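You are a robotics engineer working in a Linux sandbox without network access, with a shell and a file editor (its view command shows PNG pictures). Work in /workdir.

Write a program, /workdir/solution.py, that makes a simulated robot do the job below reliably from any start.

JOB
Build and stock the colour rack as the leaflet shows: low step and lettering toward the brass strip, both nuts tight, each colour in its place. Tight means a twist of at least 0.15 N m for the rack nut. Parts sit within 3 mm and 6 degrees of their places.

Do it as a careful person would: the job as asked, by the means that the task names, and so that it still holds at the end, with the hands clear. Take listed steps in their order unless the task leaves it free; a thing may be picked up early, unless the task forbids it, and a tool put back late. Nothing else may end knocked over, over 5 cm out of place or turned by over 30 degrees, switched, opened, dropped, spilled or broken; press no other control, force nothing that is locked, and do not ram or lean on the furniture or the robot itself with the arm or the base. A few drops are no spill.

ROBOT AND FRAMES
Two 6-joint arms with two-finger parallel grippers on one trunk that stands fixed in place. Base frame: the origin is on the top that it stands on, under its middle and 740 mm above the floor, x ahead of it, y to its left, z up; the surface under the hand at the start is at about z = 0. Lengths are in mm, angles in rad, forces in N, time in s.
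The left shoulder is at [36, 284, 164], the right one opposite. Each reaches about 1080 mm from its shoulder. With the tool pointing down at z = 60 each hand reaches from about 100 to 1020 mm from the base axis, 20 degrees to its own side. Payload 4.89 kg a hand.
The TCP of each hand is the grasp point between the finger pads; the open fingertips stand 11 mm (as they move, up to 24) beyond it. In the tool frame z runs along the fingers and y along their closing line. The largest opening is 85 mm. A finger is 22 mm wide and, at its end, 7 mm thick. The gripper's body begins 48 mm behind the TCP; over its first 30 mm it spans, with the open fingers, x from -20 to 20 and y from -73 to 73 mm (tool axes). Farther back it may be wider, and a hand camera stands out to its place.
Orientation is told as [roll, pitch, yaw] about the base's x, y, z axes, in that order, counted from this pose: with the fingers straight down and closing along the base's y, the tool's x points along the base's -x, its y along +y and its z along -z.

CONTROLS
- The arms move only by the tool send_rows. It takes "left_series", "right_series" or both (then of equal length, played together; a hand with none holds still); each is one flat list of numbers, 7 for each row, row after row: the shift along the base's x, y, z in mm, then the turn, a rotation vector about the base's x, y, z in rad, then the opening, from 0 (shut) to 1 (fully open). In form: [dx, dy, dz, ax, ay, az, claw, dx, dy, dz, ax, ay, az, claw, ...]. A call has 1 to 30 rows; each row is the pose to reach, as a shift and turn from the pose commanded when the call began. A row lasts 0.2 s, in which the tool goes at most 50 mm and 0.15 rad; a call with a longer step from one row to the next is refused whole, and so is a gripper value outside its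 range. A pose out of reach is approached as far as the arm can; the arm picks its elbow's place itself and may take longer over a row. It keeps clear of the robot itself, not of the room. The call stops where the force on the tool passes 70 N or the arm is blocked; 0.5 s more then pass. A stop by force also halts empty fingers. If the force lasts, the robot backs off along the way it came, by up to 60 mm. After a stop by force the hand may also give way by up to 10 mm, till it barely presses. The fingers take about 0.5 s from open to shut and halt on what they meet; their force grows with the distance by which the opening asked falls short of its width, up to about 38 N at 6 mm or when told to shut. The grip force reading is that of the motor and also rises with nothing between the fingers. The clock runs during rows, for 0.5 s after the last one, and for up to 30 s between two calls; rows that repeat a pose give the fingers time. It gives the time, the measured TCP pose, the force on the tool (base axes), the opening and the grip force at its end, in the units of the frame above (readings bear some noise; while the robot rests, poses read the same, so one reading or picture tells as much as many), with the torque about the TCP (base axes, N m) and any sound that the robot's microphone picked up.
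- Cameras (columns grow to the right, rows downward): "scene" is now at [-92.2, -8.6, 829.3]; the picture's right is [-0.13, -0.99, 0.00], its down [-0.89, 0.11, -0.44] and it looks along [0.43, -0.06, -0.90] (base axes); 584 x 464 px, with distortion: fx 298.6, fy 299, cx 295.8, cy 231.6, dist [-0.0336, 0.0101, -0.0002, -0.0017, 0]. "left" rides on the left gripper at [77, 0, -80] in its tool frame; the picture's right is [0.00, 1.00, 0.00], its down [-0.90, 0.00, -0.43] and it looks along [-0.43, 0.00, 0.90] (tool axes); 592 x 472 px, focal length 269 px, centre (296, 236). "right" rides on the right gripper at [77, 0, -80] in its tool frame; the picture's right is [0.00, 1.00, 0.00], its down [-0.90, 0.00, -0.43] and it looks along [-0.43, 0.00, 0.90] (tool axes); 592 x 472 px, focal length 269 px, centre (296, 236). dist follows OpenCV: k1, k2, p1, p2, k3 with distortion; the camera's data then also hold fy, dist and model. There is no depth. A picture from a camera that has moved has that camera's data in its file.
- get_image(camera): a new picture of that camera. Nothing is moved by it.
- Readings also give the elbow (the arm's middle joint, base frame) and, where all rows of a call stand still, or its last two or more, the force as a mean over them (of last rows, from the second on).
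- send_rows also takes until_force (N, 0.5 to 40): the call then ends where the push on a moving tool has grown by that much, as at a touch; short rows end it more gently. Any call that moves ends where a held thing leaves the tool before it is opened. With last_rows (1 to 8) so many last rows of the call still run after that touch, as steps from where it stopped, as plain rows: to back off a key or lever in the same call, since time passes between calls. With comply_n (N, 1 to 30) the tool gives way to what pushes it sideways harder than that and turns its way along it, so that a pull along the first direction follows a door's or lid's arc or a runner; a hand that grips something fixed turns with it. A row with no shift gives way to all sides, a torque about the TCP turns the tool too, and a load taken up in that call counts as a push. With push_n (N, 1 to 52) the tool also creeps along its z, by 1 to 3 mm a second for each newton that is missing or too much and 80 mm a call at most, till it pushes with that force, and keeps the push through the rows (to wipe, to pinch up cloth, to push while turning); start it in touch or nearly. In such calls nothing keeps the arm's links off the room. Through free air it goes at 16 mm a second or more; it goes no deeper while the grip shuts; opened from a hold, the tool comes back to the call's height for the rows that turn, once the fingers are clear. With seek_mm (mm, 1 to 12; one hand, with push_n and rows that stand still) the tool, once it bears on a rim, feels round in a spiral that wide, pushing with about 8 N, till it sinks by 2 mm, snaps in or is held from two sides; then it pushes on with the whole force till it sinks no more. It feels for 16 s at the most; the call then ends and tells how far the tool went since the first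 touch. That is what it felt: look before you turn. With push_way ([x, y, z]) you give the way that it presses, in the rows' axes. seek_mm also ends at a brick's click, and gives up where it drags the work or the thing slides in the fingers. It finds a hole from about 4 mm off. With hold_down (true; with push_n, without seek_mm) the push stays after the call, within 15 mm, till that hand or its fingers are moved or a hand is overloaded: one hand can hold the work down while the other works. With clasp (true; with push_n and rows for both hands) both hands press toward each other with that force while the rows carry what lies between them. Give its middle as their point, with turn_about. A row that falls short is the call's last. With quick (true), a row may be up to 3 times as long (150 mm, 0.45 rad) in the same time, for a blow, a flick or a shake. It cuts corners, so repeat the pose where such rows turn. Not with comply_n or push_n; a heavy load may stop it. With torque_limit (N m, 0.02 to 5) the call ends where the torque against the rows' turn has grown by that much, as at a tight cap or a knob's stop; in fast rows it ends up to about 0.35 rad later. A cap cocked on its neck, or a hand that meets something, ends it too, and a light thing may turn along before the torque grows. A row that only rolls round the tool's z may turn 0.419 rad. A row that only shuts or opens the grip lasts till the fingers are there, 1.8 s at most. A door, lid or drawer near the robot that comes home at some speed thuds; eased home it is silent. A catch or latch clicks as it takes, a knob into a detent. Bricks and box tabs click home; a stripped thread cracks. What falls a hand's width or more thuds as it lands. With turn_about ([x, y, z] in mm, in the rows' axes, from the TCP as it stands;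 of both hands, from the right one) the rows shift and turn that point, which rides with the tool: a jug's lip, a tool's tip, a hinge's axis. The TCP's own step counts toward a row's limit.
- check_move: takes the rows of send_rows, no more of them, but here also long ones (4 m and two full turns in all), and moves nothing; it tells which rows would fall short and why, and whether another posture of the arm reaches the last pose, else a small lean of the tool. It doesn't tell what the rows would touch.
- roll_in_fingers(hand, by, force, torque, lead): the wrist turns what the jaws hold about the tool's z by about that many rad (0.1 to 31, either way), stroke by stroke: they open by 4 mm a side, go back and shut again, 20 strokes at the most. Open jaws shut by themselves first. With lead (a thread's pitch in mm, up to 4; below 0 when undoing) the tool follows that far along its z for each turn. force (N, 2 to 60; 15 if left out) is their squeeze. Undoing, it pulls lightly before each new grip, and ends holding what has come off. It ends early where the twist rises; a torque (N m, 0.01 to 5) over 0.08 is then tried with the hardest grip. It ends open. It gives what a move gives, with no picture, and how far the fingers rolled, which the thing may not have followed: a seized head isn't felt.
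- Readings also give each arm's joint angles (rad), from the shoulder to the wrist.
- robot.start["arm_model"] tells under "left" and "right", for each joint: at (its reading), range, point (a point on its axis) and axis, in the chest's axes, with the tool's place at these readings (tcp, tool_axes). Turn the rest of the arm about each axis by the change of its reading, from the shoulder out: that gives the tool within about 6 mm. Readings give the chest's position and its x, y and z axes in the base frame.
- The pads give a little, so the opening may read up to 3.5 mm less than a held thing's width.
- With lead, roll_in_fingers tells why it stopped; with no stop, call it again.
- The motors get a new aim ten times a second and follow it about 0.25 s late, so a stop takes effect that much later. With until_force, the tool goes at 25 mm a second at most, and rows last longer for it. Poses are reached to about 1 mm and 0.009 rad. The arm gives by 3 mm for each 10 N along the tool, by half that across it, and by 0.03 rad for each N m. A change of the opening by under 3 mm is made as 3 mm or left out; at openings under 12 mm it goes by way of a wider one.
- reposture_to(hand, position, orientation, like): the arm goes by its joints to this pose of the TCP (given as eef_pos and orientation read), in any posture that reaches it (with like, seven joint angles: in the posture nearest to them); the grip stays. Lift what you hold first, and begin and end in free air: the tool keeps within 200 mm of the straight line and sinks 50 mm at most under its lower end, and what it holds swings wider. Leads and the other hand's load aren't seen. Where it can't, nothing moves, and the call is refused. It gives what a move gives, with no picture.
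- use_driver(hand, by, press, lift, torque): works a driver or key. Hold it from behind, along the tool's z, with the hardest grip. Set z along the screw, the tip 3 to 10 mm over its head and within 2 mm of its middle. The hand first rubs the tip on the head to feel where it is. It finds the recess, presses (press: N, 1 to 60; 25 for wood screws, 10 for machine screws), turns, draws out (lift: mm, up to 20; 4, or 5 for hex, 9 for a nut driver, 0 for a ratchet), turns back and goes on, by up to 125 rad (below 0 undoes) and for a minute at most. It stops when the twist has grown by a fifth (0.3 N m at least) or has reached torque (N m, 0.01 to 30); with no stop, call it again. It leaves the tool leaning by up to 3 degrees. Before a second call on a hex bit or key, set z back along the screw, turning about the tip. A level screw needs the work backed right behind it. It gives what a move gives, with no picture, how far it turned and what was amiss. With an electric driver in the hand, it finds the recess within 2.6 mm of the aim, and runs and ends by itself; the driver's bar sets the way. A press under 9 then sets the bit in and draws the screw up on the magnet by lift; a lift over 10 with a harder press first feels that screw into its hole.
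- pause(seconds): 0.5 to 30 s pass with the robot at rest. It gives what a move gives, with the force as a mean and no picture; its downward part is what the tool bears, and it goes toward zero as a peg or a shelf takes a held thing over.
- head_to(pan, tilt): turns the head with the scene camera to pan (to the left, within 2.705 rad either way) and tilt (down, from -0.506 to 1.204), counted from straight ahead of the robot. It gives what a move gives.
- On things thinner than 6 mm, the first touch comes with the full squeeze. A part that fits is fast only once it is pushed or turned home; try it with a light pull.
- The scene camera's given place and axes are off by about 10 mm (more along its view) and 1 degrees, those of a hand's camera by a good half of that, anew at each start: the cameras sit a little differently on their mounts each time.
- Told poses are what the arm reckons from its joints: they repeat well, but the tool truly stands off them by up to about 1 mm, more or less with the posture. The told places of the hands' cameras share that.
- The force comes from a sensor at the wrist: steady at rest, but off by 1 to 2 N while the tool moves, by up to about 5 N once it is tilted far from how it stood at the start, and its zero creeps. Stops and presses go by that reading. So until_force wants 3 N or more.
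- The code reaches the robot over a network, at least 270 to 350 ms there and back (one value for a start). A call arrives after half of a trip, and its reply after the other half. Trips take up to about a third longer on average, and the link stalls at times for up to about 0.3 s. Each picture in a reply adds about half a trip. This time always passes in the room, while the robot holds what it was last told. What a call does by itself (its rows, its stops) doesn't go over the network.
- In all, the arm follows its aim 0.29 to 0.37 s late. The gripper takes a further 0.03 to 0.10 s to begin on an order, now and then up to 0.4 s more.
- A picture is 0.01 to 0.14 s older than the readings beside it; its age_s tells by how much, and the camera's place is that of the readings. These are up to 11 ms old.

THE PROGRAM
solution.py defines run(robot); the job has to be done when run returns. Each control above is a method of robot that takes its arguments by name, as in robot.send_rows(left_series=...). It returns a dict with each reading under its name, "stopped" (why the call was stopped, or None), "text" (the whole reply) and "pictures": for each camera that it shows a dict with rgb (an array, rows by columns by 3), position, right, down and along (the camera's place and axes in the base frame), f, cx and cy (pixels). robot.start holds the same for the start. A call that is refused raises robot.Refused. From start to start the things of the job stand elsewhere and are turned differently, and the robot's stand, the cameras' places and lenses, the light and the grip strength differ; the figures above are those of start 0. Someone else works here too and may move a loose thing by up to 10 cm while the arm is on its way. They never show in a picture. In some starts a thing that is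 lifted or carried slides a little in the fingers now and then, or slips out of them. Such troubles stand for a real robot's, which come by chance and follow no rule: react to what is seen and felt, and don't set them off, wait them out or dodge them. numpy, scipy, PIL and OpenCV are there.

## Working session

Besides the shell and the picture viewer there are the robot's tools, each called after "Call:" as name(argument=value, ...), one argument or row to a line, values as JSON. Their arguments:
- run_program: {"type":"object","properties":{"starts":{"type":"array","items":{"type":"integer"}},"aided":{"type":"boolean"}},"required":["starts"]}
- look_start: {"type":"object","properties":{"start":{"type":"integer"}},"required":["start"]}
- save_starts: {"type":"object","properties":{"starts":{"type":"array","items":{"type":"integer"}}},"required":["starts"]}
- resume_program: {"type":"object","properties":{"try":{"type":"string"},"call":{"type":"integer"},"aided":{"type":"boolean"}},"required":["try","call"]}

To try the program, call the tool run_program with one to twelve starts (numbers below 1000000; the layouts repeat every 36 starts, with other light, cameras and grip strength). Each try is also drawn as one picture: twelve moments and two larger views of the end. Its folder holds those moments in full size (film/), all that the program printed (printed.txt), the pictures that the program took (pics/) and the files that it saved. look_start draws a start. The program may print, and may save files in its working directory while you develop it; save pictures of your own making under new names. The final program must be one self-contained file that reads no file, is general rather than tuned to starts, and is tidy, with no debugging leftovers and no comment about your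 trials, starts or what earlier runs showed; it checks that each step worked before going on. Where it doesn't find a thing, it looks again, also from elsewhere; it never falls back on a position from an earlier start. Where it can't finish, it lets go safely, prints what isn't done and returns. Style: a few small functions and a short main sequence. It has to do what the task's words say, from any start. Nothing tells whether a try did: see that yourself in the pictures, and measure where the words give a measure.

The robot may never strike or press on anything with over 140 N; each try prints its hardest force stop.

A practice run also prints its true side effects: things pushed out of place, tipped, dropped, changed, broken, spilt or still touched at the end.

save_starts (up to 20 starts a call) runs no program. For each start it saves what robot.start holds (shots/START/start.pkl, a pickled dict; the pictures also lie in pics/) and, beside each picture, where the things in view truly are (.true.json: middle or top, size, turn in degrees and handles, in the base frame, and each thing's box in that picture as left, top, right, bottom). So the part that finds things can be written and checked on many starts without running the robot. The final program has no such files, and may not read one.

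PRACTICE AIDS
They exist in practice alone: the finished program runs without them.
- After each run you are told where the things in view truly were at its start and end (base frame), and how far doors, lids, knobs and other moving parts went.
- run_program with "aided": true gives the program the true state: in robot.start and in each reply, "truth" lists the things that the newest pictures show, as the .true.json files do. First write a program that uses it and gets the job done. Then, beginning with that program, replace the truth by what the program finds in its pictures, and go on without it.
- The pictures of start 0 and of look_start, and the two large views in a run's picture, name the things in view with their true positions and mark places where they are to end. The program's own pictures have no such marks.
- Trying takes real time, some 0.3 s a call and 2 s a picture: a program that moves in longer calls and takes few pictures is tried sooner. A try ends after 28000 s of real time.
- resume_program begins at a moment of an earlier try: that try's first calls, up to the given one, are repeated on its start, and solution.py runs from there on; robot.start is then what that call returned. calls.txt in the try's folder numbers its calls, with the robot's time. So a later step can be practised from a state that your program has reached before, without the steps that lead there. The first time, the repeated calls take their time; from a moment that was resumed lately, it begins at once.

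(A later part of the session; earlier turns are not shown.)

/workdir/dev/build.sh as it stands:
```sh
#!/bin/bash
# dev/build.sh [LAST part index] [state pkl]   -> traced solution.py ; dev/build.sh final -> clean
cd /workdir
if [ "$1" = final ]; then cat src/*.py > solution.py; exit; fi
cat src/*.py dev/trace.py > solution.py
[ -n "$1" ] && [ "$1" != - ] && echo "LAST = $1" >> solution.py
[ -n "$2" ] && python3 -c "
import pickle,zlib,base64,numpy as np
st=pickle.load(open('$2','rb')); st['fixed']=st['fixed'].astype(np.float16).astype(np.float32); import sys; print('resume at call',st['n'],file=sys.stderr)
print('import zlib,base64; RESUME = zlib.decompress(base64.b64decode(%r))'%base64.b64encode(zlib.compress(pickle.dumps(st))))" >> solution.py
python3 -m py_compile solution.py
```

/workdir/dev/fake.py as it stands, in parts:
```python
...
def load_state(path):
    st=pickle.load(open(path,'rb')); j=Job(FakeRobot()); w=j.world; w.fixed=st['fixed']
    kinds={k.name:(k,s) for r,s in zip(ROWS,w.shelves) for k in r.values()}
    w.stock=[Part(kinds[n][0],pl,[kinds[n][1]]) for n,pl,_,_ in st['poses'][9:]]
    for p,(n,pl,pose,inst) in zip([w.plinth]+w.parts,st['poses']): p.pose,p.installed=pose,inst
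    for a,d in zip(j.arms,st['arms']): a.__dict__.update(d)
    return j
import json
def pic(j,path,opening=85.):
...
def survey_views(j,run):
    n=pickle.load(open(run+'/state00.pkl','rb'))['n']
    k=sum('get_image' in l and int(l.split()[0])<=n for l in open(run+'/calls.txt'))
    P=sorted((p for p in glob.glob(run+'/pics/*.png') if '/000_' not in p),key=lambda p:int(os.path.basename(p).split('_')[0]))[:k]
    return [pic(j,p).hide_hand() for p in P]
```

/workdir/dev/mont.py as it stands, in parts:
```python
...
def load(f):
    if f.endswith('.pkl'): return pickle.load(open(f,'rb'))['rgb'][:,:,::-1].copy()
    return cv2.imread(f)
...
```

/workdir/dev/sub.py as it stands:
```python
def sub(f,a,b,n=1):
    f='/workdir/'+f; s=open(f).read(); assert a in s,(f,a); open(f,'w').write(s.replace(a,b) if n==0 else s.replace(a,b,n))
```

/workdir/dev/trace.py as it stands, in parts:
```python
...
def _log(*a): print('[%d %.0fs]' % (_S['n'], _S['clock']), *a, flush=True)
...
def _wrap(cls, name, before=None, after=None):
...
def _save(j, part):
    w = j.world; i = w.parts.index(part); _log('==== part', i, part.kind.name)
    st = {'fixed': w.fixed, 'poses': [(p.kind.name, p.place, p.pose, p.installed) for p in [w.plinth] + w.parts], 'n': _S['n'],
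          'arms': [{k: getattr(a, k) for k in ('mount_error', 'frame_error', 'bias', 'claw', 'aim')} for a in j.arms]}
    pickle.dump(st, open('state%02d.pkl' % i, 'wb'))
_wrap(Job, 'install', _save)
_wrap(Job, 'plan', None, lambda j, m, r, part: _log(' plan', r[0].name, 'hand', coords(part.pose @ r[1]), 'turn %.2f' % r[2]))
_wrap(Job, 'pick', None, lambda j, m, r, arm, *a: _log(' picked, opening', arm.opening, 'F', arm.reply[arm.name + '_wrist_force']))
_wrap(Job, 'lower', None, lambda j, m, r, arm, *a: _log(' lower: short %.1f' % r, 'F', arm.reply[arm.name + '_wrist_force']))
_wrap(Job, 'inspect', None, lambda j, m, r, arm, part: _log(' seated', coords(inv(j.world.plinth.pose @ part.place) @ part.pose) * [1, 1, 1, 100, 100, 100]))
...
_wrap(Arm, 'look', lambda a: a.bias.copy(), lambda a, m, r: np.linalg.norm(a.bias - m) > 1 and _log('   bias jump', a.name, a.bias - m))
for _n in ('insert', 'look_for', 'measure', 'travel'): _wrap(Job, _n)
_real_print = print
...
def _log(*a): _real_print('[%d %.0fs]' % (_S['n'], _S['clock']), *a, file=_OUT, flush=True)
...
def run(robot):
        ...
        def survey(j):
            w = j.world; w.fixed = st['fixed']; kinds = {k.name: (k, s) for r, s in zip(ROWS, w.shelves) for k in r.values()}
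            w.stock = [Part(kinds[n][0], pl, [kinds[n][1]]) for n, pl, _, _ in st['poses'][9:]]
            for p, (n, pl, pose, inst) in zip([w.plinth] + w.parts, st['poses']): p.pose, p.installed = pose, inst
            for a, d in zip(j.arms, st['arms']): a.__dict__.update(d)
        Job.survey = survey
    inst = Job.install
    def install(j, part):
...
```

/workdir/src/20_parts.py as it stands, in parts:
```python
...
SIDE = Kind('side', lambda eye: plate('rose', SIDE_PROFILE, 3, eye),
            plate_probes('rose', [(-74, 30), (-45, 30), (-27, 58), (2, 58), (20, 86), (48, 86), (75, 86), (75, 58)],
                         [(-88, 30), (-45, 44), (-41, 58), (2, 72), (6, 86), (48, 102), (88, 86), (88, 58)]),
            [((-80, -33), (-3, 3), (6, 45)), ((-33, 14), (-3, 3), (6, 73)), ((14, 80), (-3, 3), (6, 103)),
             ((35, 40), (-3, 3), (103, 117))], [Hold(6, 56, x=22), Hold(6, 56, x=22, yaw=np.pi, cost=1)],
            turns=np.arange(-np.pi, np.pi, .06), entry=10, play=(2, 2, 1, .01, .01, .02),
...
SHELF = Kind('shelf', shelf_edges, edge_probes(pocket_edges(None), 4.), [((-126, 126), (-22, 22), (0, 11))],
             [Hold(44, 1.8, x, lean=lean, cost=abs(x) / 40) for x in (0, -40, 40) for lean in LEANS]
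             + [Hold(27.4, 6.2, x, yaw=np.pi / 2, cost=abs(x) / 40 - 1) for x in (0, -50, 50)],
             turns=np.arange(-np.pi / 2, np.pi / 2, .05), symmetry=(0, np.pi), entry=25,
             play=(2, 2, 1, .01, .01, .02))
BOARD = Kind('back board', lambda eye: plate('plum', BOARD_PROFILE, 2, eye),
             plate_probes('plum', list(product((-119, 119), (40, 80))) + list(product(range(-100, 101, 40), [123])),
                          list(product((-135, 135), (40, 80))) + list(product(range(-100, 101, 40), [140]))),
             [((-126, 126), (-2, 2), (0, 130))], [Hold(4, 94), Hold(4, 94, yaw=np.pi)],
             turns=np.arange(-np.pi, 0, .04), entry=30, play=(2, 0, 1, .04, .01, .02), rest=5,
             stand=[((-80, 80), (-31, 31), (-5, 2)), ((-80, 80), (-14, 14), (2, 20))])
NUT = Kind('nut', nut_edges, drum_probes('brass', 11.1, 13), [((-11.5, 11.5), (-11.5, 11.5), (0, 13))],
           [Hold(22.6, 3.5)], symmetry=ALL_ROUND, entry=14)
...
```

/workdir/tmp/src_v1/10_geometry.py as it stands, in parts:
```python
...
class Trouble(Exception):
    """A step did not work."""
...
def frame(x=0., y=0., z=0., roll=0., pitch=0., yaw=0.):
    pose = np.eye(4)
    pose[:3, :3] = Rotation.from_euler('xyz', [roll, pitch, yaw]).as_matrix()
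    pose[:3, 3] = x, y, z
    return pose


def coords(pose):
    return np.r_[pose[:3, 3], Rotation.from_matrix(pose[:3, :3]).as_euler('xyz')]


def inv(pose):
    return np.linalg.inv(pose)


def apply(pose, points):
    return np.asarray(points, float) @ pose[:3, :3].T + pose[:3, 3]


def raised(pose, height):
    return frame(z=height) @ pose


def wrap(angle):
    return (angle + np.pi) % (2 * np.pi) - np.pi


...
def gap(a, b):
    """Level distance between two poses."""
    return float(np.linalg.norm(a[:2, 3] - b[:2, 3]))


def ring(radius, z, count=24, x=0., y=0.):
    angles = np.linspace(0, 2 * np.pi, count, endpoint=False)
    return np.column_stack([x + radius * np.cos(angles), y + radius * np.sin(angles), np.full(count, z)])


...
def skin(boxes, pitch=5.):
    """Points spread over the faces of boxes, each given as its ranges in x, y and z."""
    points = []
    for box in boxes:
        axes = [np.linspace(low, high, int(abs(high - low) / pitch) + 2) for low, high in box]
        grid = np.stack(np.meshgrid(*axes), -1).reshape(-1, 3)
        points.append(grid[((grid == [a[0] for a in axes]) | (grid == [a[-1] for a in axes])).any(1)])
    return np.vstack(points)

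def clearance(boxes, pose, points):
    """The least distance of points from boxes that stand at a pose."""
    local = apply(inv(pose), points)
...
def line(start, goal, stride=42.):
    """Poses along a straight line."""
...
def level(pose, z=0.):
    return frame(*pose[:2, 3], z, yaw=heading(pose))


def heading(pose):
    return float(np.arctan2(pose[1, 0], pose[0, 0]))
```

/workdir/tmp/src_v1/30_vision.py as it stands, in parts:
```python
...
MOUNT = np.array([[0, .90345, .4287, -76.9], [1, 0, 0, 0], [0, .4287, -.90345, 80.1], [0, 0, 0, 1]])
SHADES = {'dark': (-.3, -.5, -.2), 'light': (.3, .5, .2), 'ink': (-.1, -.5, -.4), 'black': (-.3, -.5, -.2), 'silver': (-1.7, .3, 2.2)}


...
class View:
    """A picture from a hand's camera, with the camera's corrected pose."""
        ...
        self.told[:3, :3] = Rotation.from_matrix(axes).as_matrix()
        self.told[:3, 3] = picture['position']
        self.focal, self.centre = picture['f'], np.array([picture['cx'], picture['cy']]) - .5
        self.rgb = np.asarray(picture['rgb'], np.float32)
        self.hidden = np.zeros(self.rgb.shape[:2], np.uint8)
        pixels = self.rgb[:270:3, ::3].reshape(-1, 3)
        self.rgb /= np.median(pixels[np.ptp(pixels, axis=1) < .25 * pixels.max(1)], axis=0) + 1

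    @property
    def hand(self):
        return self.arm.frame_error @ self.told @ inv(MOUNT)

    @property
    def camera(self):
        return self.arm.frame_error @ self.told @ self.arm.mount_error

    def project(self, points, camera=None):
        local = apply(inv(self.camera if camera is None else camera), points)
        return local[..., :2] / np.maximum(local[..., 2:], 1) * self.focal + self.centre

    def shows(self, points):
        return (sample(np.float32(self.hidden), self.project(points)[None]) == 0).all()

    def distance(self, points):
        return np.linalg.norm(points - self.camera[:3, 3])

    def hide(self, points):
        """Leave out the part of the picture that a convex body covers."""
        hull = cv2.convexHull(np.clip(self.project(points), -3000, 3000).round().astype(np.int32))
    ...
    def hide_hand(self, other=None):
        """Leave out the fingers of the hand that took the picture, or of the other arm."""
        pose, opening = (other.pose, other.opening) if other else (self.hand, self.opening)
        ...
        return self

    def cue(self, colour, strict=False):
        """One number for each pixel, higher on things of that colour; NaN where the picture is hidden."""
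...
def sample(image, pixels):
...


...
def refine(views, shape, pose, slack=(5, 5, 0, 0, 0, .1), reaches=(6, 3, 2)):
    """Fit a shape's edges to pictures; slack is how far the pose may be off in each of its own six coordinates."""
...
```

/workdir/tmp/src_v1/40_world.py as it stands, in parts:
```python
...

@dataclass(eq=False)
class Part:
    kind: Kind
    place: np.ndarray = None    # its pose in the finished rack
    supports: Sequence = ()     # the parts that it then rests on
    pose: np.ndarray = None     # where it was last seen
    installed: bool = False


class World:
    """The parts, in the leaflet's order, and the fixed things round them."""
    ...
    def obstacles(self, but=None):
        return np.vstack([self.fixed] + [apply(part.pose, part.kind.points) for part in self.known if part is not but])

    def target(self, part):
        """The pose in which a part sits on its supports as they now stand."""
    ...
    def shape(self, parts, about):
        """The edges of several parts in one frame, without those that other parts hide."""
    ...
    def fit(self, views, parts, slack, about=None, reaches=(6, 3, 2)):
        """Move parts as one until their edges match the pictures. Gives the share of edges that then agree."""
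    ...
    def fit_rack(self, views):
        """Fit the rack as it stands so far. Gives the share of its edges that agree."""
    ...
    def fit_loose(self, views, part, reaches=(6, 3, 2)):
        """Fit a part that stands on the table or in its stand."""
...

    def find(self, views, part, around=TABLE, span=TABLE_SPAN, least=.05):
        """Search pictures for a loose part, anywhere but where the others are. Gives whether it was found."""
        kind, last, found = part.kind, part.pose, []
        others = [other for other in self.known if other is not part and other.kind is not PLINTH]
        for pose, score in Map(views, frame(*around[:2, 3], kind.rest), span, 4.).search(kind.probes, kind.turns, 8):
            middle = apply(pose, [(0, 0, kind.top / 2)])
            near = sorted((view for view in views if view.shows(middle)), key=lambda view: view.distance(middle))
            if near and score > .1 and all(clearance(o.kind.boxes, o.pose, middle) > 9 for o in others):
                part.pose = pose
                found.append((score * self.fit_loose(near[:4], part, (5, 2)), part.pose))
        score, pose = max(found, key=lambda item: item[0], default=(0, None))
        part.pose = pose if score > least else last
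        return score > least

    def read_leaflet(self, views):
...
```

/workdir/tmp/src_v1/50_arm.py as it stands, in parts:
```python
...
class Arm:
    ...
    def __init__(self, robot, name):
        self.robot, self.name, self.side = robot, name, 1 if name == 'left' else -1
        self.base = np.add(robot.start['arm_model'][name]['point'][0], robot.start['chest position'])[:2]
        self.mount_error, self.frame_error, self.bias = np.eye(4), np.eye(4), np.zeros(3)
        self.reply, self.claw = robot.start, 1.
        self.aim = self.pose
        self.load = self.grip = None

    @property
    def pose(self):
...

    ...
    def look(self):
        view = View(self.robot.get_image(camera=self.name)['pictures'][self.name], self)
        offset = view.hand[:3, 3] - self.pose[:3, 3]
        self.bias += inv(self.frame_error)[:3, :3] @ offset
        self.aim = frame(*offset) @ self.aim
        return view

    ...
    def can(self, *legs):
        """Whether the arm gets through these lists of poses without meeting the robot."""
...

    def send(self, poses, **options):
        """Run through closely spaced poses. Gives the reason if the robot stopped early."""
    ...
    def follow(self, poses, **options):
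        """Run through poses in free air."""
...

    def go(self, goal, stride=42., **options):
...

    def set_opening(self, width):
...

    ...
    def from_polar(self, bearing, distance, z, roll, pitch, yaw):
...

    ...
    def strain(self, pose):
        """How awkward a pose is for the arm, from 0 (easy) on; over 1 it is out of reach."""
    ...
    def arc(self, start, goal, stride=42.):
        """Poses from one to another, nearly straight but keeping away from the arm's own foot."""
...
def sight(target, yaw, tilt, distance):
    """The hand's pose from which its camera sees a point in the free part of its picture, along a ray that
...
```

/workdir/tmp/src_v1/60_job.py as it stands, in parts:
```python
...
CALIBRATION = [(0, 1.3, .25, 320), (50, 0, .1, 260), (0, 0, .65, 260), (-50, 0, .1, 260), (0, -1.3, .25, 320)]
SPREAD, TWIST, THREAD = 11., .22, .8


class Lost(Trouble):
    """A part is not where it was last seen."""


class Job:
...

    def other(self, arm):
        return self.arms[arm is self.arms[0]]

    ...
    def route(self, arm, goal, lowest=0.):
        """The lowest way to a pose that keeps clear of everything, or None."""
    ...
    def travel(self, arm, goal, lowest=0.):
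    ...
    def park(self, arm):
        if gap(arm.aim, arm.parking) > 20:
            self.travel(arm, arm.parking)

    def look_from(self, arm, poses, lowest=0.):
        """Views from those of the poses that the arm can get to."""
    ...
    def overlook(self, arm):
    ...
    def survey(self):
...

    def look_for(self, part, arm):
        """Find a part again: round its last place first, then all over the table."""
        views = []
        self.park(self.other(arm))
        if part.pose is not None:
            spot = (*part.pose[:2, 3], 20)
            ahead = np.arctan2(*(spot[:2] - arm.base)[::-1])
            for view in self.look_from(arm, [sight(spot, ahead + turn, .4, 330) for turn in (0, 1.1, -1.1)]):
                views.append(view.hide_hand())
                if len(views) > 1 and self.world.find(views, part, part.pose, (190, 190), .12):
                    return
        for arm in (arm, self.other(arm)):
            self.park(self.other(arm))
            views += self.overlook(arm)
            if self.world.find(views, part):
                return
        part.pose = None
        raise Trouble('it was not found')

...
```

View /workdir/tmp/m.png

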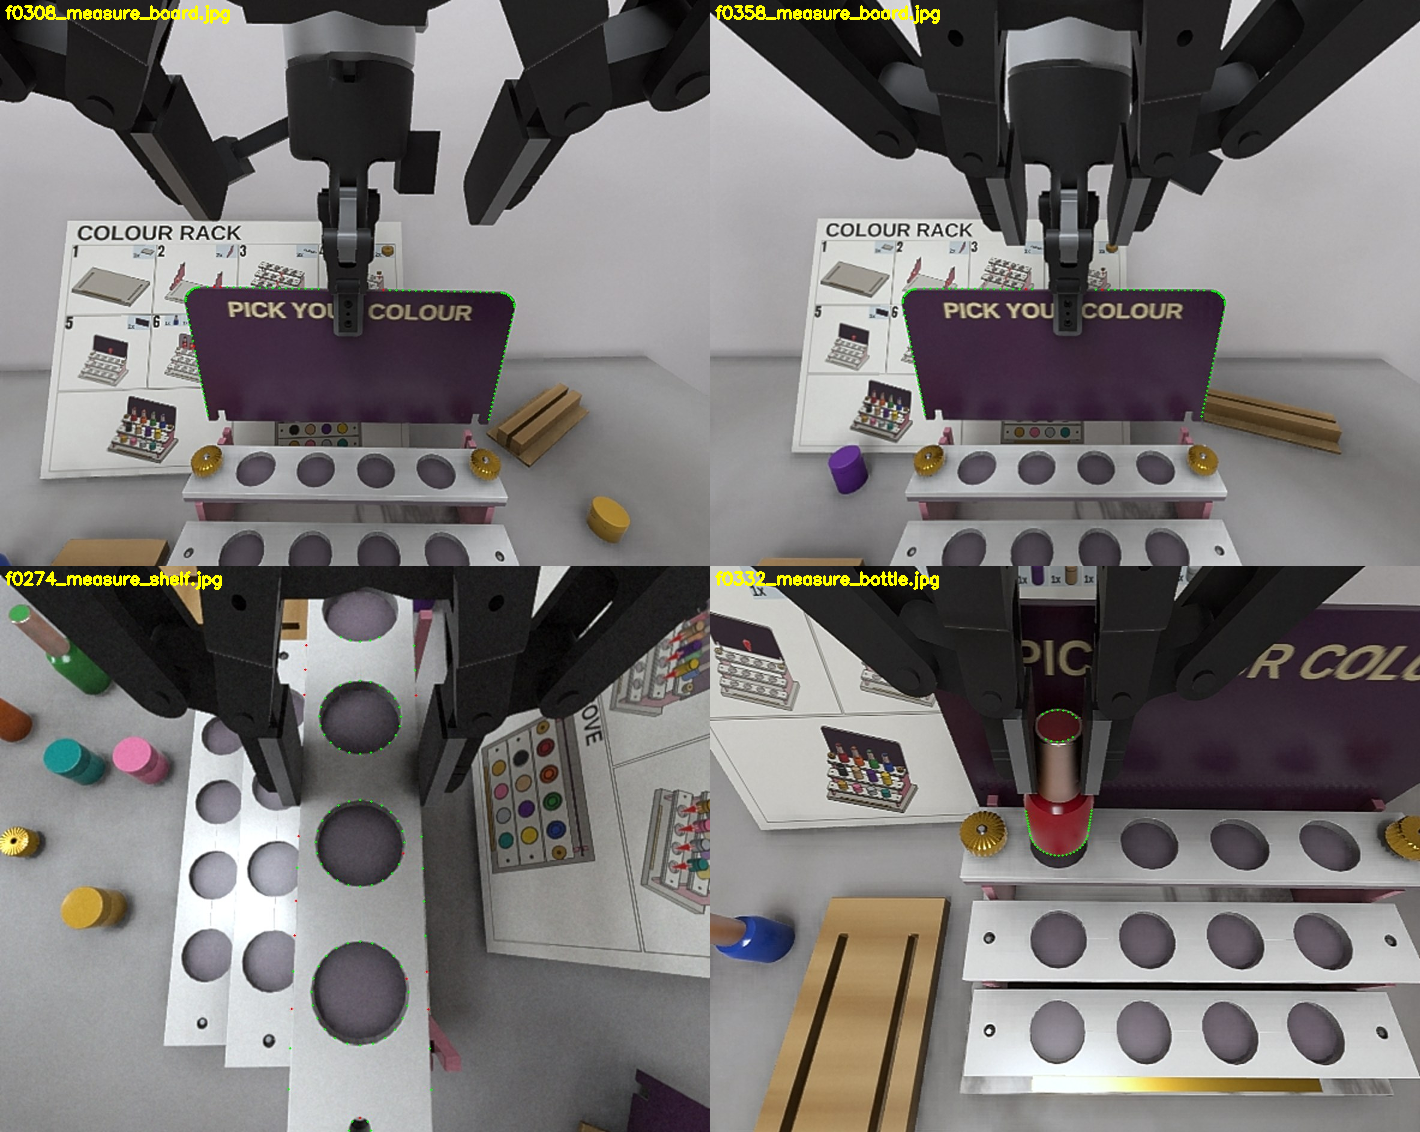

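```bash
cd /workdir && python3 - <<'E'
import sys; sys.path.insert(0,'dev')
from sub import sub
sub('src/30_vision.py',"""SHADES = {'dark': (-.3, -.5, -.2), 'light': (.3, .5, .2), 'ink': (-.1, -.5, -.4), 'black': (-.3, -.5, -.2), 'silver': (-1.7, .3, 2.2)}""",
"""SHADES = {'dark': (-.3, -.5, -.2), 'light': (.3, .5, .2), 'ink': (-.1, -.5, -.4), 'black': (-.3, -.5, -.2),
          'silver': (-1.7, .3, 2.2), 'rose': (.6, -1.5, .9)}""")
sub('src/10_geometry.py',"    return np.vstack(points)\n\ndef clearance","    return np.vstack(points)\n\n\ndef clearance")
sub('src/40_world.py',"""    pose: np.ndarray = None     # where it was last seen
    installed: bool = False
""","""    pose: np.ndarray = None     # where it was last seen
    home: np.ndarray = None     # where it last stood loose
    installed: bool = False
    tried: list = field(default_factory=list)   # the poses of the hand that have reached for it
""")
sub('src/40_world.py',"""        return np.vstack([self.fixed] + [apply(part.pose, part.kind.points) for part in self.known if part is not but])
""","""        parts = [apply(part.pose, part.kind.points) for part in self.known if part is not but]
        stands = [apply(part.home, part.kind.stand_points) for part in self.parts if part.home is not None]
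        return np.vstack([self.fixed] + parts + stands)
""")
sub('src/40_world.py',"""        part.pose = pose if score > least else last
        return score > least
""","""        part.pose = last
        if score > least:
            part.pose = part.home = face_forward(views, pose) if kind is BOARD else pose
        return score > least
""")
sub('src/40_world.py',"""@dataclass(eq=False)
class Part:""","""def face_forward(views, pose):
    \"\"\"The board's pose with the lettering on its -y face, as the view that sees a face best tells it.\"\"\"
    def squareness(view):
        eye = apply(inv(pose), view.camera[:3, 3]) - (0, 0, 114)
        return view.shows(apply(pose, [(0, 0, 114)])) * abs(eye[1]) / (eye @ eye)

    view = max(views, key=squareness)
    side = np.sign(apply(inv(pose), view.camera[:3, 3])[1])
    band, plain = (sample(view.cue('light'), view.project(apply(pose, skin([((-90, 90), (2 * side,) * 2, zs)], 2.)))[None])
                   for zs in ((109, 119), (75, 85)))
    lettered = np.nanpercentile(band, 85) > 1.4 * np.nanpercentile(plain, 85)
    return pose if lettered == (side < 0) else pose @ frame(yaw=np.pi)


@dataclass(eq=False)
class Part:""")
sub('src/50_arm.py',"""        self.load = self.grip = None
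""","""        self.load = self.hold = None    # the part that it holds, and how
        self.grip = None                # that part's pose in the hand's frame
""")
sub('src/50_arm.py',"""        view = View(self.robot.get_image(camera=self.name)['pictures'][self.name], self)
""","""        self.reply = self.robot.get_image(camera=self.name)
        view = View(self.reply['pictures'][self.name], self)
""")
sub('src/50_arm.py',"""    @property
    def parking(self):
        return self.from_polar(self.side * 2.5, 380, 560, 0, 0, self.side * 2.)
""","""    @property
    def gripping(self):
        \"\"\"Whether the fingers stand as far apart as their hold needs.\"\"\"
        return -min(4, .6 * self.hold.width) < self.opening - self.hold.width < 3

    @property
    def parking(self):
        return self.from_polar(self.side * 2.5, 380, 560, 0, 0, self.side * 2.)

    @property
    def parked(self):
        return gap(self.aim, self.parking) < 20
""")
s=open('src/60_job.py').read()
head=s[:s.index("    def look_for(self")]
head=head.replace("""        if gap(arm.aim, arm.parking) > 20:
""","""        if not arm.parked:
""").replace("""SPREAD, TWIST, THREAD = 11., .22, .8


class Lost(Trouble):
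    \"\"\"A part is not where it was last seen.\"\"\"
""","""SPREAD, RELEASE = 11., 7.   # how much wider than a part the fingers open to take it and to let it go
TWIST, THREAD = .22, .8     # the nuts' torque in N m, and their pitch
""").replace("""    def other(self, arm):
""","""    @property
    def busy(self):
        return max(self.arms, key=lambda arm: gap(arm.aim, arm.parking))

    def other(self, arm):
""")
body='''    def look_for(self, part):
        """Find a part again: round its last place first, then all over the table."""
        views, arm = [], self.busy
        self.park(self.other(arm))
        arm.claw = 1.
        if part.pose is not None:
            spot = (*part.pose[:2, 3], 20)
            ahead = np.arctan2(*(spot[:2] - arm.base)[::-1])
            for view in self.look_from(arm, [sight(spot, ahead + turn, .4, 330) for turn in (0, 1.1, -1.1)]):
                views.append(view.hide_hand())
                if len(views) > 1 and self.world.find(views, part, part.pose, (190, 190), .12):
                    return
        for arm in (arm, self.other(arm)):
            self.park(self.other(arm))
            views += self.overlook(arm)
            if self.world.find(views, part):
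                return
        part.pose = None
        raise Trouble('it was not found')

    # -- taking a part

    def stances(self, arm, part, pose, hold, spread, squareness):
        """The turns about its axis at which a part at a pose can be so held, each after its cost, cheapest first."""
        found = []
        for turn in part.kind.symmetry:
            hand = pose @ frame(yaw=turn) @ hold.pose
            room = arm.strain(hand) < 1 and self.room(arm, [hand, raised(hand, 25)], hold.width + spread, part)
            if room > 1.5:
                twist = abs(wrap(heading(hand) - heading(self.world.plinth.pose)))
                again = sum(np.allclose(hand[:3, :3], old[:3, :3], atol=.3) and gap(hand, old) < 9 for old in part.tried)
                found.append((arm.strain(hand) + 3 / room + squareness * twist + 2 * again, turn))
        return sorted(found)

    def options(self, part):
        """The ways to fill a part's place: cost, arm, which of the like parts, hold, and its turns as it is
        taken and as it is placed. Of like parts, those that crowd the rack come first."""
        world = self.world
        alike = [loose for loose in world.known if loose.kind is part.kind and not loose.installed]
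        for arm, hold in product(self.arms, part.kind.holds):
            placings = self.stances(arm, part, world.target(part), hold, RELEASE, 1 if part.kind.round else .15)[:2]
            for loose in alike if placings else ():
                takings = self.stances(arm, loose, loose.pose, hold, SPREAD, .15)[:5]
                extra = hold.cost + .4 * arm.parked + (part.kind is SHELF) * gap(loose.pose, world.plinth.pose) / 25
                for (taking, spin), (placing, turn) in product(takings, placings):
                    yield extra + taking + placing, arm, loose, hold, spin, turn

    def plan(self, part):
        """Bring a hand over the part in the best way that is in reach. Gives the arm and the part's turn in the
        rack."""
        for _, arm, loose, hold, spin, turn in sorted(self.options(part), key=lambda option: option[0])[:80]:
            grasp = loose.pose @ frame(yaw=spin) @ hold.pose
            goal = self.world.target(part) @ frame(yaw=turn) @ hold.pose
            over = raised(grasp, part.kind.top - hold.tips + 80)
            self.park(self.other(arm))
            way = arm.can(arm.arc(arm.aim, over), [raised(grasp, -4), over], arm.arc(over, raised(goal, 120)),
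                          [goal]) and self.route(arm, over)
            if way:
                part.pose, loose.pose, loose.home, loose.tried, part.tried = (
                    loose.pose, part.pose, part.home, part.tried, loose.tried)
                part.pose = part.home = part.pose @ frame(yaw=spin)
                part.tried.append(grasp)
                arm.hold, arm.claw = hold, (hold.width + SPREAD) / 85
                arm.follow(way)
                return arm, turn
        raise Trouble('it is out of reach')

    def home_in(self, arm, part, reaches, slack):
        """Correct a loose part's pose from close by."""
        expected = part.pose
        agree = self.world.fit_loose([arm.look().hide_hand()], part, reaches)
        if agree < .4 / len(part.tried) ** .5 or gap(part.pose, expected) > slack:
            part.pose = expected
            raise Trouble('it is not where it was seen')

    def pick(self, arm, part):
        """Come down on a part and grip it."""
        hold, clear = arm.hold, part.kind.top - arm.hold.tips
        self.home_in(arm, part, (9, 4, 2), 8)
        arm.go(raised(part.pose @ hold.pose, clear + 10))
        self.home_in(arm, part, (4, 2), 4)
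        arm.go(raised(part.pose @ hold.pose, clear + 4))
        arm.go(part.pose @ hold.pose, 5., until_force=6)
        if not part.kind.stand:
            self.home_in(arm, part, (6, 3, 2), 2.5)
        arm.set_opening(hold.width - 9)
        if not arm.gripping:
            raise Trouble(f'the fingers closed to {arm.opening:.0f} mm')
        arm.load, arm.grip, part.home = part, inv(hold.pose), part.pose

    def lift(self, arm, part):
        """Raise a gripped part, edging away from anything that it would brush on its way up."""
        def room(shift):
            column = [frame(*shift * min(z / 24, 1)) @ raised(arm.aim, z) for z in (8, 16, 24, 50, 90, 130, 170)]
            return min(self.room(arm, column, arm.opening, part, arm.grip), 8) - shift.any()

        arm.go(raised(arm.aim, 26 if part.kind.stand else 8), 8.)
        for shift in sorted(np.vstack([np.zeros(3), ring(20, 0, 8)]), key=room, reverse=True):
            way = line(arm.aim, frame(*shift) @ raised(arm.aim, 24), 10.)
            if not shift.any() or arm.can(way):
                return arm.follow(way)

    # -- putting it in

    def witness(self, arm):
        """A view of a held part from its side, by the other hand."""
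        other = self.other(arm)
        middle = apply(arm.aim @ arm.grip, (0, 0, min(45, arm.load.kind.top / 2)))
        ahead = np.arctan2(*(middle[:2] - other.base)[::-1])
        yaws = [heading(arm.aim) + side + turn for side in (-np.pi / 2, np.pi / 2) for turn in (0, -.4, .4)]
        yaws.sort(key=lambda yaw: abs(wrap(yaw - ahead)) + 2 * abs(np.cos(yaw - heading(arm.aim))))
        poses = [sight(middle, yaw, tilt, distance) for tilt, distance in ((.9, 290), (.7, 330)) for yaw in yaws]
        other.claw = 1.
        for view in self.look_from(other, [pose for pose in poses if other.strain(pose) < 1]):
            self.park(other)
            return view.hide_hand().hide_hand(arm)

    def view_rack(self, arm):
        """Look at the whole rack from its front and note how it stands. Gives the view."""
        self.park(self.other(arm))
        rack = self.world.plinth.pose
        poses = [sight(apply(rack, (10, 0, 60)), heading(rack), tilt, distance)
                 for tilt, distance in ((.45, 290), (.3, 320), (.15, 350))]
        for view in self.look_from(arm, poses):
            if arm.load:
                arm.load.pose = view.hand @ arm.grip
            if self.world.fit_rack([view.hide_hand()]) > .5:
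                return [view]
        raise Trouble('the rack is not where it was seen')

    def measure(self, arm, part):
        """See how the part sits in the fingers and where the rack stands."""
        world, kind = self.world, part.kind
        part.pose = arm.aim @ arm.grip
        second = kind.stand and self.witness(arm)
        view = arm.look().hide_hand()
        part.pose = view.hand @ arm.grip
        if kind is not SHELF and world.fit_rack([view]) < .3:
            raise Trouble('the rack is not where it was seen')
        if part in world.stock:
            world.fit([view], part.supports, (.5, .5, .3, 0, 0, .004), reaches=(2, 2))
        if second:
            rack = world.plinth.pose
            shift = refine([second], world.shape(world.rack, rack), rack, (2, 2, .3, 0, 0, .002), (4, 2)) @ inv(rack)
            part.pose = shift @ part.pose
            held = world.fit([second], [part], (5, .3, 5, 0, .06, 0), shift @ view.hand, (12, 6, 3, 2))
            part.pose = inv(shift) @ part.pose
            part.pose = part.pose @ frame(y=-(inv(view.hand @ arm.grip) @ part.pose)[1, 3])
        else:
            slack = (3, .3, .4, 0, .02, 0) if kind.round else (3, .3, 2, .004, .03, .004)
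            held = world.fit([view], [part], slack, view.hand, (12, 6, 3, 2))
        if held < .3:
            raise Trouble('it is not seen in the fingers')
        arm.grip = inv(view.hand) @ part.pose

    @staticmethod
    def align(arm, target, height):
        """Hold the part square over a pose. Gives the hand's pose that has the part there."""
        goal = target @ inv(arm.grip)
        for _ in range(4):
            error = abs(coords(inv(goal) @ arm.pose)[3:]).max()
            if error < (.02 if arm.load.kind.round else .0035):
                break
            if error < .015:
                arm.go(raised(goal, height) @ frame(yaw=.025))
            arm.go(raised(goal, height))
        hand = arm.pose
        return frame(*target[:3, 3] - (hand @ arm.grip)[:3, 3] + hand[:3, 3] - arm.aim[:3, 3]) @ arm.aim

    @staticmethod
    def lower(arm, goal):
        """Let the part down until it bears on something. Gives how far it then is above its goal."""
        near = raised(goal, arm.load.kind.entry + 3.5)
        arm.go(near)
        arm.send(line(near, raised(goal, -2.5), 1.6), until_force=4)
        return arm.pose[2, 3] - goal[2, 3]

    def insert(self, arm, part, turn):
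        """Bring a held part to its place and set it in, feeling for the way where it catches."""
        kind = part.kind
        height, seated = kind.entry + (14 if kind.round else 20), 7 if kind is NUT else 3
        aside = frame(y=-22 * np.sign(part.place[1, 3]) * (kind is SIDE))
        for _ in range(3):
            if kind is SHELF:
                self.view_rack(arm)
            self.travel(arm, raised(self.world.target(part) @ aside @ frame(yaw=turn) @ inv(arm.grip), height))
            self.measure(arm, part)
            goal = self.align(arm, self.world.target(part) @ frame(yaw=turn), height)
            if self.lower(arm, goal) > seated and arm.gripping:
                arm.send([arm.aim] * 3, push_n=10, seek_mm=4, push_way=[0, 0, -1])
            if not arm.gripping:
                raise Trouble('it left the fingers')
            if arm.pose[2, 3] - goal[2, 3] <= seated:
                return self.tighten(arm, goal) if kind is NUT else arm.send([raised(arm.aim, -2)] * 2)
            arm.go(raised(arm.aim, height + goal[2, 3] - arm.aim[2, 3]), 10.)
        raise Trouble('it does not go in')

    def tighten(self, arm, goal):
        """Run a nut down its stud until it takes the torque."""
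        for _ in range(7):
            arm.reply = self.robot.roll_in_fingers(hand=arm.name, by=25, force=20, torque=TWIST, lead=THREAD)
            arm.aim, arm.load, arm.grip = arm.pose, None, None
            if 'torque asked for' in (arm.reply['stopped'] or ''):
                return
            if arm.pose[2, 3] < goal[2, 3] - 1:
                arm.go(raised(arm.aim, goal[2, 3] + 1 - arm.pose[2, 3]))
        raise Trouble('it does not get tight')

    @staticmethod
    def release(arm, part):
        """Open the fingers and draw them up."""
        arm.load = arm.grip = None
        arm.set_opening(max(arm.hold.width + RELEASE, 14))
        arm.go(raised(arm.aim, part.kind.top - arm.hold.tips + 20), 15.)
        arm.hold = None

    def inspect(self, arm, part):
        """Check by sight that a part sits in its place, and note how the rack stands now."""
        world, kind = self.world, part.kind
        part.pose = world.target(part)
        if kind.round:
            views = [arm.look().hide_hand()]
            world.fit_rack(views)
        else:
            arm.claw = 1.
            views = self.view_rack(arm)
        part.pose = world.target(part)
        agree = world.fit(views, [part], kind.play, reaches=(4, 2))
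        middle = (0, 0, kind.top / 2)
        if agree < .35 or np.linalg.norm(apply(part.pose, middle) - apply(world.target(part), middle)) > 3:
            raise Trouble('it does not sit in its place')
        part.installed = True
        for built in () if kind.round else world.rack[1:]:
            if not built.kind.round:
                built.pose = world.plinth.pose @ level(inv(world.plinth.pose) @ built.pose, built.place[2, 3])
                world.fit(views, [built], (1, 1, 0, 0, 0, .01), reaches=(2, 2))

    # -- the whole

    def let_go(self, part):
        """Put back what a hand still holds, and draw the hand clear."""
        for arm in self.arms:
            if arm.load and arm.gripping:
                height = part.kind.entry + 20
                self.travel(arm, raised(part.home @ inv(arm.grip), height))
                self.lower(arm, self.align(arm, part.home, height))
            if arm.load:
                part.pose = arm.pose @ arm.grip
            if arm.hold:
                self.release(arm, part)

    def install(self, part):
        """Take a part and put it in its place; when a step fails, find it again and start anew."""
        for attempt in range(5):
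            try:
                if attempt or part.pose is None:
                    self.look_for(part)
                arm, turn = self.plan(part)
                self.pick(arm, part)
                self.lift(arm, part)
                self.insert(arm, part, turn)
                self.release(arm, part)
                return self.inspect(arm, part)
            except Trouble as error:
                trouble = error
                self.let_go(part)
        raise Trouble(f'the {part.kind.name} is not in the rack: {trouble}')


def run(robot):
    job = Job(robot)
    try:
        job.survey()
        for part in job.world.parts:
            job.install(part)
        for arm in job.arms:
            job.park(arm)
    except Trouble as trouble:
        print('Not done:', trouble)
'''
open('src/60_job.py','w').write(head+body)
# tracing
sub('dev/trace.py',"""_wrap(Job, 'plan', None, lambda j, m, r, part: _log(' plan', r[0].name, 'hand', coords(part.pose @ r[1]), 'turn %.2f' % r[2]))""",
"""_wrap(Job, 'plan', None, lambda j, m, r, part: _log(' plan', r[0].name, 'hand', coords(part.pose @ r[0].hold.pose), 'w', r[0].hold.width, 'x %.0f' % r[0].hold.pose[0, 3], 'turn %.2f' % r[1]))""")
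sub('dev/trace.py',"""_wrap(Job, 'lower', None, lambda j, m, r, arm, *a: _log(' lower: short %.1f' % r, 'F', arm.reply[arm.name + '_wrist_force']))""",
"""_lower = Job.lower
def _low(arm, goal):
    r = _lower(arm, goal); _log(' lower: short %.1f' % r, 'F', arm.reply[arm.name + '_wrist_force']); return r
Job.lower = staticmethod(_low)""")
sub('dev/trace.py',"('insert', 'look_for', 'measure', 'travel')","('insert', 'look_for', 'measure', 'travel', 'lift', 'let_go')")
sub('dev/trace.py',"'poses': [(p.kind.name, p.place, p.pose, p.installed) for p in [w.plinth] + w.parts],","'poses': [(p.kind.name, p.place, p.pose, p.installed) for p in [w.plinth] + w.parts], 'homes': [p.home for p in w.parts],")
sub('dev/trace.py',"            for a, d in zip(j.arms, st['arms']): a.__dict__.update(d)\n","            for a, d in zip(j.arms, st['arms']): a.__dict__.update(d)\n            for p, h in zip(w.parts, st.get('homes', [])): p.home = h\n")
sub('dev/fake.py',"    return j\n","    for p,h in zip(w.parts,st.get('homes',[])): p.home=h\n    return j\n")
E
dev/build.sh && cat > tmp/t1.py <<'E'
exec(open('/workdir/dev/fake.py').read())
for run in sorted(glob.glob('/workdir/runs/017_*')):
    j=load_state(run+'/state00.pkl'); w=j.world; V=survey_views(j,run)
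    p=w.board.pose
    print(run, np.allclose(face_forward(V,p),p), np.allclose(face_forward(V,p@frame(yaw=np.pi)),p), coords(p))
    for q in w.sides: 
        before=q.pose; ok=w.find(V,q); print('   side',ok,coords(q.pose)-coords(before))
    for part in w.parts: part.home=part.pose
    for part in [w.sides[0],w.shelves[0],w.nuts[0],w.board]+w.stock[::4]:
        t=time.time(); o=sorted(j.options(part),key=lambda o:o[0]); print('  ',part.kind.name,len(o),'%.1fs'%(time.time()-t),[(round(x[0],1),x[1].name,x[3].width,round(x[3].cost,1),round(x[4],1),round(x[5],1)) for x in o[:2]])
E
python3 tmp/t1.py
```

```text
/workdir/runs/017_start0 True True [ 496.034 -284.667    5.       0.025    0.      -1.57 ]
   side True [0.098 0.05  0.    0.    0.    0.   ]
   side True [-0.083 -0.031  0.     0.     0.     0.001]
   side 8 0.1s [(0.5, 'left', 6, 0.0, 0.0, 0.0), (np.float64(0.7), 'left', 6, 0.0, 0.0, 0.0)]
   shelf 104 1.0s [(np.float64(10.2), 'left', 44, 0.0, 0, 3.1), (np.float64(10.2), 'left', 44, 0.0, 0, 0)]
   nut 40 0.5s [(np.float64(0.5), 'left', 22.6, 0.0, np.float64(0.0), np.float64(0.0)), (np.float64(0.5), 'left', 22.6, 0.0, np.float64(0.0), np.float64(0.0))]
   back board 4 0.0s [(1.0, 'right', 4, 0.0, 0.0, 0.0), (np.float64(1.2), 'left', 4, 0.0, 0.0, 0.0)]
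   red bottle 90 1.3s [(np.float64(1.1), 'right', 17.5, 0.0, np.float64(0.0), np.float64(0.0)), (np.float64(1.1), 'right', 17.5, 0.0, np.float64(5.9), np.float64(0.0))]
   black jar 120 1.3s [(np.float64(1.9), 'right', 30, 0.0, np.float64(0.0), np.float64(0.0)), (np.float64(1.9), 'right', 30, 0.0, np.float64(0.4), np.float64(0.0))]
   gold pot 120 1.9s [(0.4, 'left', 30, 0.0, np.float64(0.8), np.float64(0.0)), (0.5, 'left', 30, 0.0, np.float64(5.5), np.float64(0.0))]
/workdir/runs/017_start1 True True [ 598.343 -448.541    5.       0.022    0.      -1.847]
   side True [0.214 0.23  0.    0.    0.    0.001]
   side True [-0.046 -0.13   0.     0.     0.     0.002]
   side 8 0.1s [(0.5, 'left', 6, 0.0, 0.0, 0.0), (0.5, 'left', 6, 0.0, 0.0, 0.0)]
   shelf 56 0.8s [(np.float64(9.3), 'right', 44, 0.0, 0, 0), (np.float64(9.4), 'left', 44, 0.0, 0, 3.1)]
   nut 30 0.4s [(0.4, 'left', 22.6, 0.0, np.float64(0.0), np.float64(0.0)), (0.5, 'left', 22.6, 0.0, np.float64(5.9), np.float64(0.0))]
   back board 2 0.0s [(1.0, 'right', 4, 0.0, 0.0, 0.0), (np.float64(1.3), 'right', 4, 0.0, 0.0, 0.0)]
   red bottle 60 1.0s [(0.7, 'right', 17.5, 0.0, np.float64(0.0), np.float64(0.0)), (0.7, 'right', 17.5, 0.0, np.float64(0.8), np.float64(0.0))]
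   black jar 110 1.4s [(np.float64(0.6), 'right', 30, 0.0, np.float64(0.0), np.float64(0.0)), (np.float64(0.6), 'right', 30, 0.0, np.float64(0.4), np.float64(0.0))]
   gold pot 120 1.9s [(np.float64(1.0), 'right', 30, 0.0, np.float64(5.9), np.float64(0.0)), (np.float64(1.1), 'right', 30, 0.0, np.float64(0.8), np.float64(0.0))]
/workdir/runs/017_start2 True True [ 510.738 -434.34     5.       0.023    0.      -1.42 ]
   side True [-0.02   0.204  0.     0.     0.     0.   ]
   side True [ 0.362  0.236  0.     0.     0.    -0.   ]
   side 8 0.1s [(0.5, 'left', 6, 0.0, 0.0, 0.0), (0.5, 'left', 6, 0.0, 0.0, 0.0)]
   shelf 57 1.0s [(np.float64(10.9), 'left', 44, 1.0, 0, 3.1), (np.float64(11.6), 'right', 44, 1.0, 0, 3.1)]
   nut 34 0.6s [(0.4, 'left', 22.6, 0.0, np.float64(0.0), np.float64(0.0)), (0.4, 'left', 22.6, 0.0, np.float64(5.9), np.float64(0.0))]
   back board 2 0.0s [(np.float64(1.1), 'right', 4, 0.0, 0.0, 0.0), (np.float64(1.4), 'right', 4, 0.0, 0.0, 0.0)]
   red bottle 86 1.3s [(np.float64(1.2), 'right', 17.5, 0.0, np.float64(0.4), np.float64(0.0)), (np.float64(1.2), 'right', 17.5, 0.0, np.float64(0.0), np.float64(0.0))]
   black jar 90 1.3s [(np.float64(1.4), 'right', 30, 0.0, np.float64(5.9), np.float64(0.0)), (np.float64(1.4), 'right', 30, 0.0, np.float64(5.5), np.float64(0.0))]
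   gold pot 120 1.8s [(np.float64(0.6), 'left', 30, 0.0, np.float64(0.0), np.float64(0.0)), (np.float64(0.7), 'left', 30, 0.0, np.float64(5.9), np.float64(0.0))]
/workdir/runs/017_start5 True True [ 587.015 -325.489    5.       0.025    0.      -1.923]
   side True [ 0.023 -0.004  0.     0.     0.    -0.   ]
   side True [-0.023  0.146  0.     0.     0.    -0.001]
   side 8 0.1s [(0.6, 'left', 6, 0.0, 0.0, 0.0), (0.6, 'left', 6, 0.0, 0.0, 0.0)]
   shelf 54 0.7s [(np.float64(8.8), 'left', 44, 0.0, 0, 3.1), (np.float64(8.9), 'left', 44, 0.0, 0, 0)]
   nut 40 0.5s [(0.6, 'left', 22.6, 0.0, np.float64(5.9), np.float64(0.0)), (0.8, 'left', 22.6, 0.0, np.float64(5.5), np.float64(0.0))]
   back board 2 0.0s [(1.0, 'right', 4, 0.0, 0.0, 0.0), (np.float64(1.3), 'right', 4, 0.0, 0.0, 0.0)]
   red bottle 40 1.4s [(np.float64(2.5), 'left', 17.5, 1.5, np.float64(5.1), np.float64(0.0)), (np.float64(2.6), 'left', 17.5, 1.5, np.float64(4.7), np.float64(0.0))]
   black jar 70 0.9s [(np.float64(1.3), 'right', 30, 0.0, np.float64(0.4), np.float64(0.0)), (np.float64(1.3), 'right', 30, 0.0, np.float64(0.8), np.float64(0.0))]
   gold pot 120 2.0s [(np.float64(0.5), 'left', 30, 0.0, np.float64(0.0), np.float64(0.0)), (np.float64(0.6), 'left', 30, 0.0, np.float64(0.4), np.float64(0.0))]
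/workdir/runs/017_start6 True True [ 526.121 -308.54     5.       0.017    0.      -1.254]
   side True [-0.166  0.03   0.     0.     0.    -0.001]
   side True [-0.074 -0.04   0.     0.     0.    -0.001]
   side 8 0.1s [(0.5, 'left', 6, 0.0, 0.0, 0.0), (0.5, 'left', 6, 0.0, 0.0, 0.0)]
   shelf 108 0.9s [(np.float64(8.5), 'left', 44, 0.0, 0, 3.1), (np.float64(8.8), 'left', 44, 0.0, 0, 0)]
   nut 18 0.5s [(0.6, 'left', 22.6, 0.0, np.float64(5.9), np.float64(0.0)), (0.7, 'left', 22.6, 0.0, np.float64(0.4), np.float64(0.0))]
   back board 4 0.0s [(1.0, 'right', 4, 0.0, 0.0, 0.0), (np.float64(1.4), 'right', 4, 0.0, 0.0, 0.0)]
   red bottle 120 1.9s [(0.6, 'right', 17.5, 0.0, np.float64(0.0), np.float64(0.0)), (0.7, 'right', 17.5, 0.0, np.float64(0.4), np.float64(0.0))]
   black jar 108 1.6s [(np.float64(0.7), 'right', 30, 0.0, np.float64(0.0), np.float64(0.0)), (np.float64(0.8), 'right', 30, 0.0, np.float64(0.4), np.float64(0.0))]
   gold pot 96 1.7s [(np.float64(0.9), 'right', 30, 0.0, np.float64(5.9), np.float64(0.0)), (np.float64(1.0), 'right', 30, 0.0, np.float64(0.8), np.float64(0.0))]
/workdir/runs/017_start7 True True [ 597.919 -350.467    5.       0.02     0.      -1.914]
   side True [-0.095  0.107  0.     0.     0.    -0.   ]
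   side True [-0.009  0.104  0.     0.     0.    -0.001]
   side 8 0.1s [(0.5, 'left', 6, 0.0, 0.0, 0.0), (0.5, 'left', 6, 0.0, 0.0, 0.0)]
   shelf 46 0.7s [(10.0, 'left', 44, 0.0, 0, 3.1), (np.float64(10.0), 'left', 44, 0.0, 0, 0)]
   nut 30 0.4s [(0.4, 'left', 22.6, 0.0, np.float64(0.4), np.float64(0.0)), (0.5, 'left', 22.6, 0.0, np.float64(0.8), np.float64(0.0))]
   back board 2 0.0s [(1.0, 'right', 4, 0.0, 0.0, 0.0), (np.float64(1.5), 'right', 4, 0.0, 0.0, 0.0)]
   red bottle 120 1.8s [(np.float64(0.2), 'left', 17.5, 0.0, np.float64(0.0), np.float64(0.0)), (np.float64(0.2), 'left', 17.5, 0.0, np.float64(0.4), np.float64(0.0))]
   black jar 120 1.5s [(np.float64(0.8), 'right', 30, 0.0, np.float64(0.0), np.float64(0.0)), (np.float64(0.9), 'right', 30, 0.0, np.float64(0.4), np.float64(0.0))]
   gold pot 110 1.4s [(np.float64(0.7), 'right', 30, 0.0, np.float64(0.0), np.float64(0.0)), (np.float64(0.8), 'right', 30, 0.0, np.float64(5.9), np.float64(0.0))]
```

```bash
cd /workdir && cat > tmp/t2.py <<'E'
exec(open('/workdir/dev/fake.py').read())
j=load_state('/workdir/runs/017_start0/state02.pkl'); w=j.world
for x in sorted(j.options(w.shelves[0]),key=lambda o:o[0])[:14]: print(round(x[0],1),x[1].name,x[2].pose[:2,3],x[3].width,round(x[3].cost,1),round(x[4],1),round(x[5],1))
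h=SHELF.holds[-3]; print(h.width,h.cost,coords(h.pose))
for a in j.arms:
  print(j.stances(a,w.shelves[0],w.target(w.shelves[0]),h,7,.15))
  for s in w.shelves: print('  ',j.stances(a,s,s.pose,h,11,.15))
E
python3 tmp/t2.py
```

```text
Traceback (most recent call last):
  File "/workdir/tmp/t2.py", line 2, in <module>
    j=load_state('/workdir/runs/017_start0/state02.pkl'); w=j.world
  File "<string>", line 7, in load_state
FileNotFoundError: [Errno 2] No such file or directory: '/workdir/runs/017_start0/state02.pkl'
```

```bash
cd /workdir && sed -i 's#017_start0/state02#017_start7/state02#' tmp/t2.py && python3 tmp/t2.py
```

```text
8.7 left [ 261.813 -256.932] 27.4 -1.0 3.1 3.1
9.5 left [ 261.813 -256.932] 27.4 -1.0 0 3.1
9.5 left [ 261.813 -256.932] 27.4 -1.0 3.1 0
9.7 right [ 261.813 -256.932] 27.4 -1.0 3.1 3.1
9.7 right [ 261.813 -256.932] 27.4 -1.0 0 3.1
9.8 left [ 261.813 -256.932] 44 0.0 0 3.1
10.0 left [ 261.813 -256.932] 27.4 0.2 3.1 3.1
10.0 left [ 261.813 -256.932] 27.4 0.2 3.1 3.1
10.2 left [ 261.813 -256.932] 44 0.0 0 0
10.2 left [ 261.813 -256.932] 44 0.0 3.1 3.1
10.3 left [ 261.813 -256.932] 27.4 -1.0 0 0
10.6 left [ 261.813 -256.932] 44 0.0 3.1 0
10.7 right [ 261.813 -256.932] 27.4 0.2 3.1 3.1
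10.7 right [ 261.813 -256.932] 27.4 0.2 0 3.1
27.4 -1.0 [ 0.     0.    30.344  0.     0.     1.571]
[(0.11205482863103988, 3.141592653589793), (np.float64(1.1437661057211206), 0)]
   [(np.float64(1.0058024941567585), 3.141592653589793), (np.float64(1.0765979958164555), 0)]
   [(np.float64(1.1050222905292988), 3.141592653589793), (np.float64(1.1382301041983598), 0)]
   [(np.float64(0.8609454235871944), 3.141592653589793), (np.float64(0.8876883984916072), 0)]
[(0.11205482863103988, 3.141592653589793), (np.float64(0.9239502547795965), 0)]
   []
   [(np.float64(0.7122747223496882), 3.141592653589793), (np.float64(1.1321062735863119), 0)]
   [(0.2972479615670281, 3.141592653589793), (np.float64(1.0710841130061233), 0)]
```

```bash
cd /workdir && dev/build.sh
```

```text
(no output)
```

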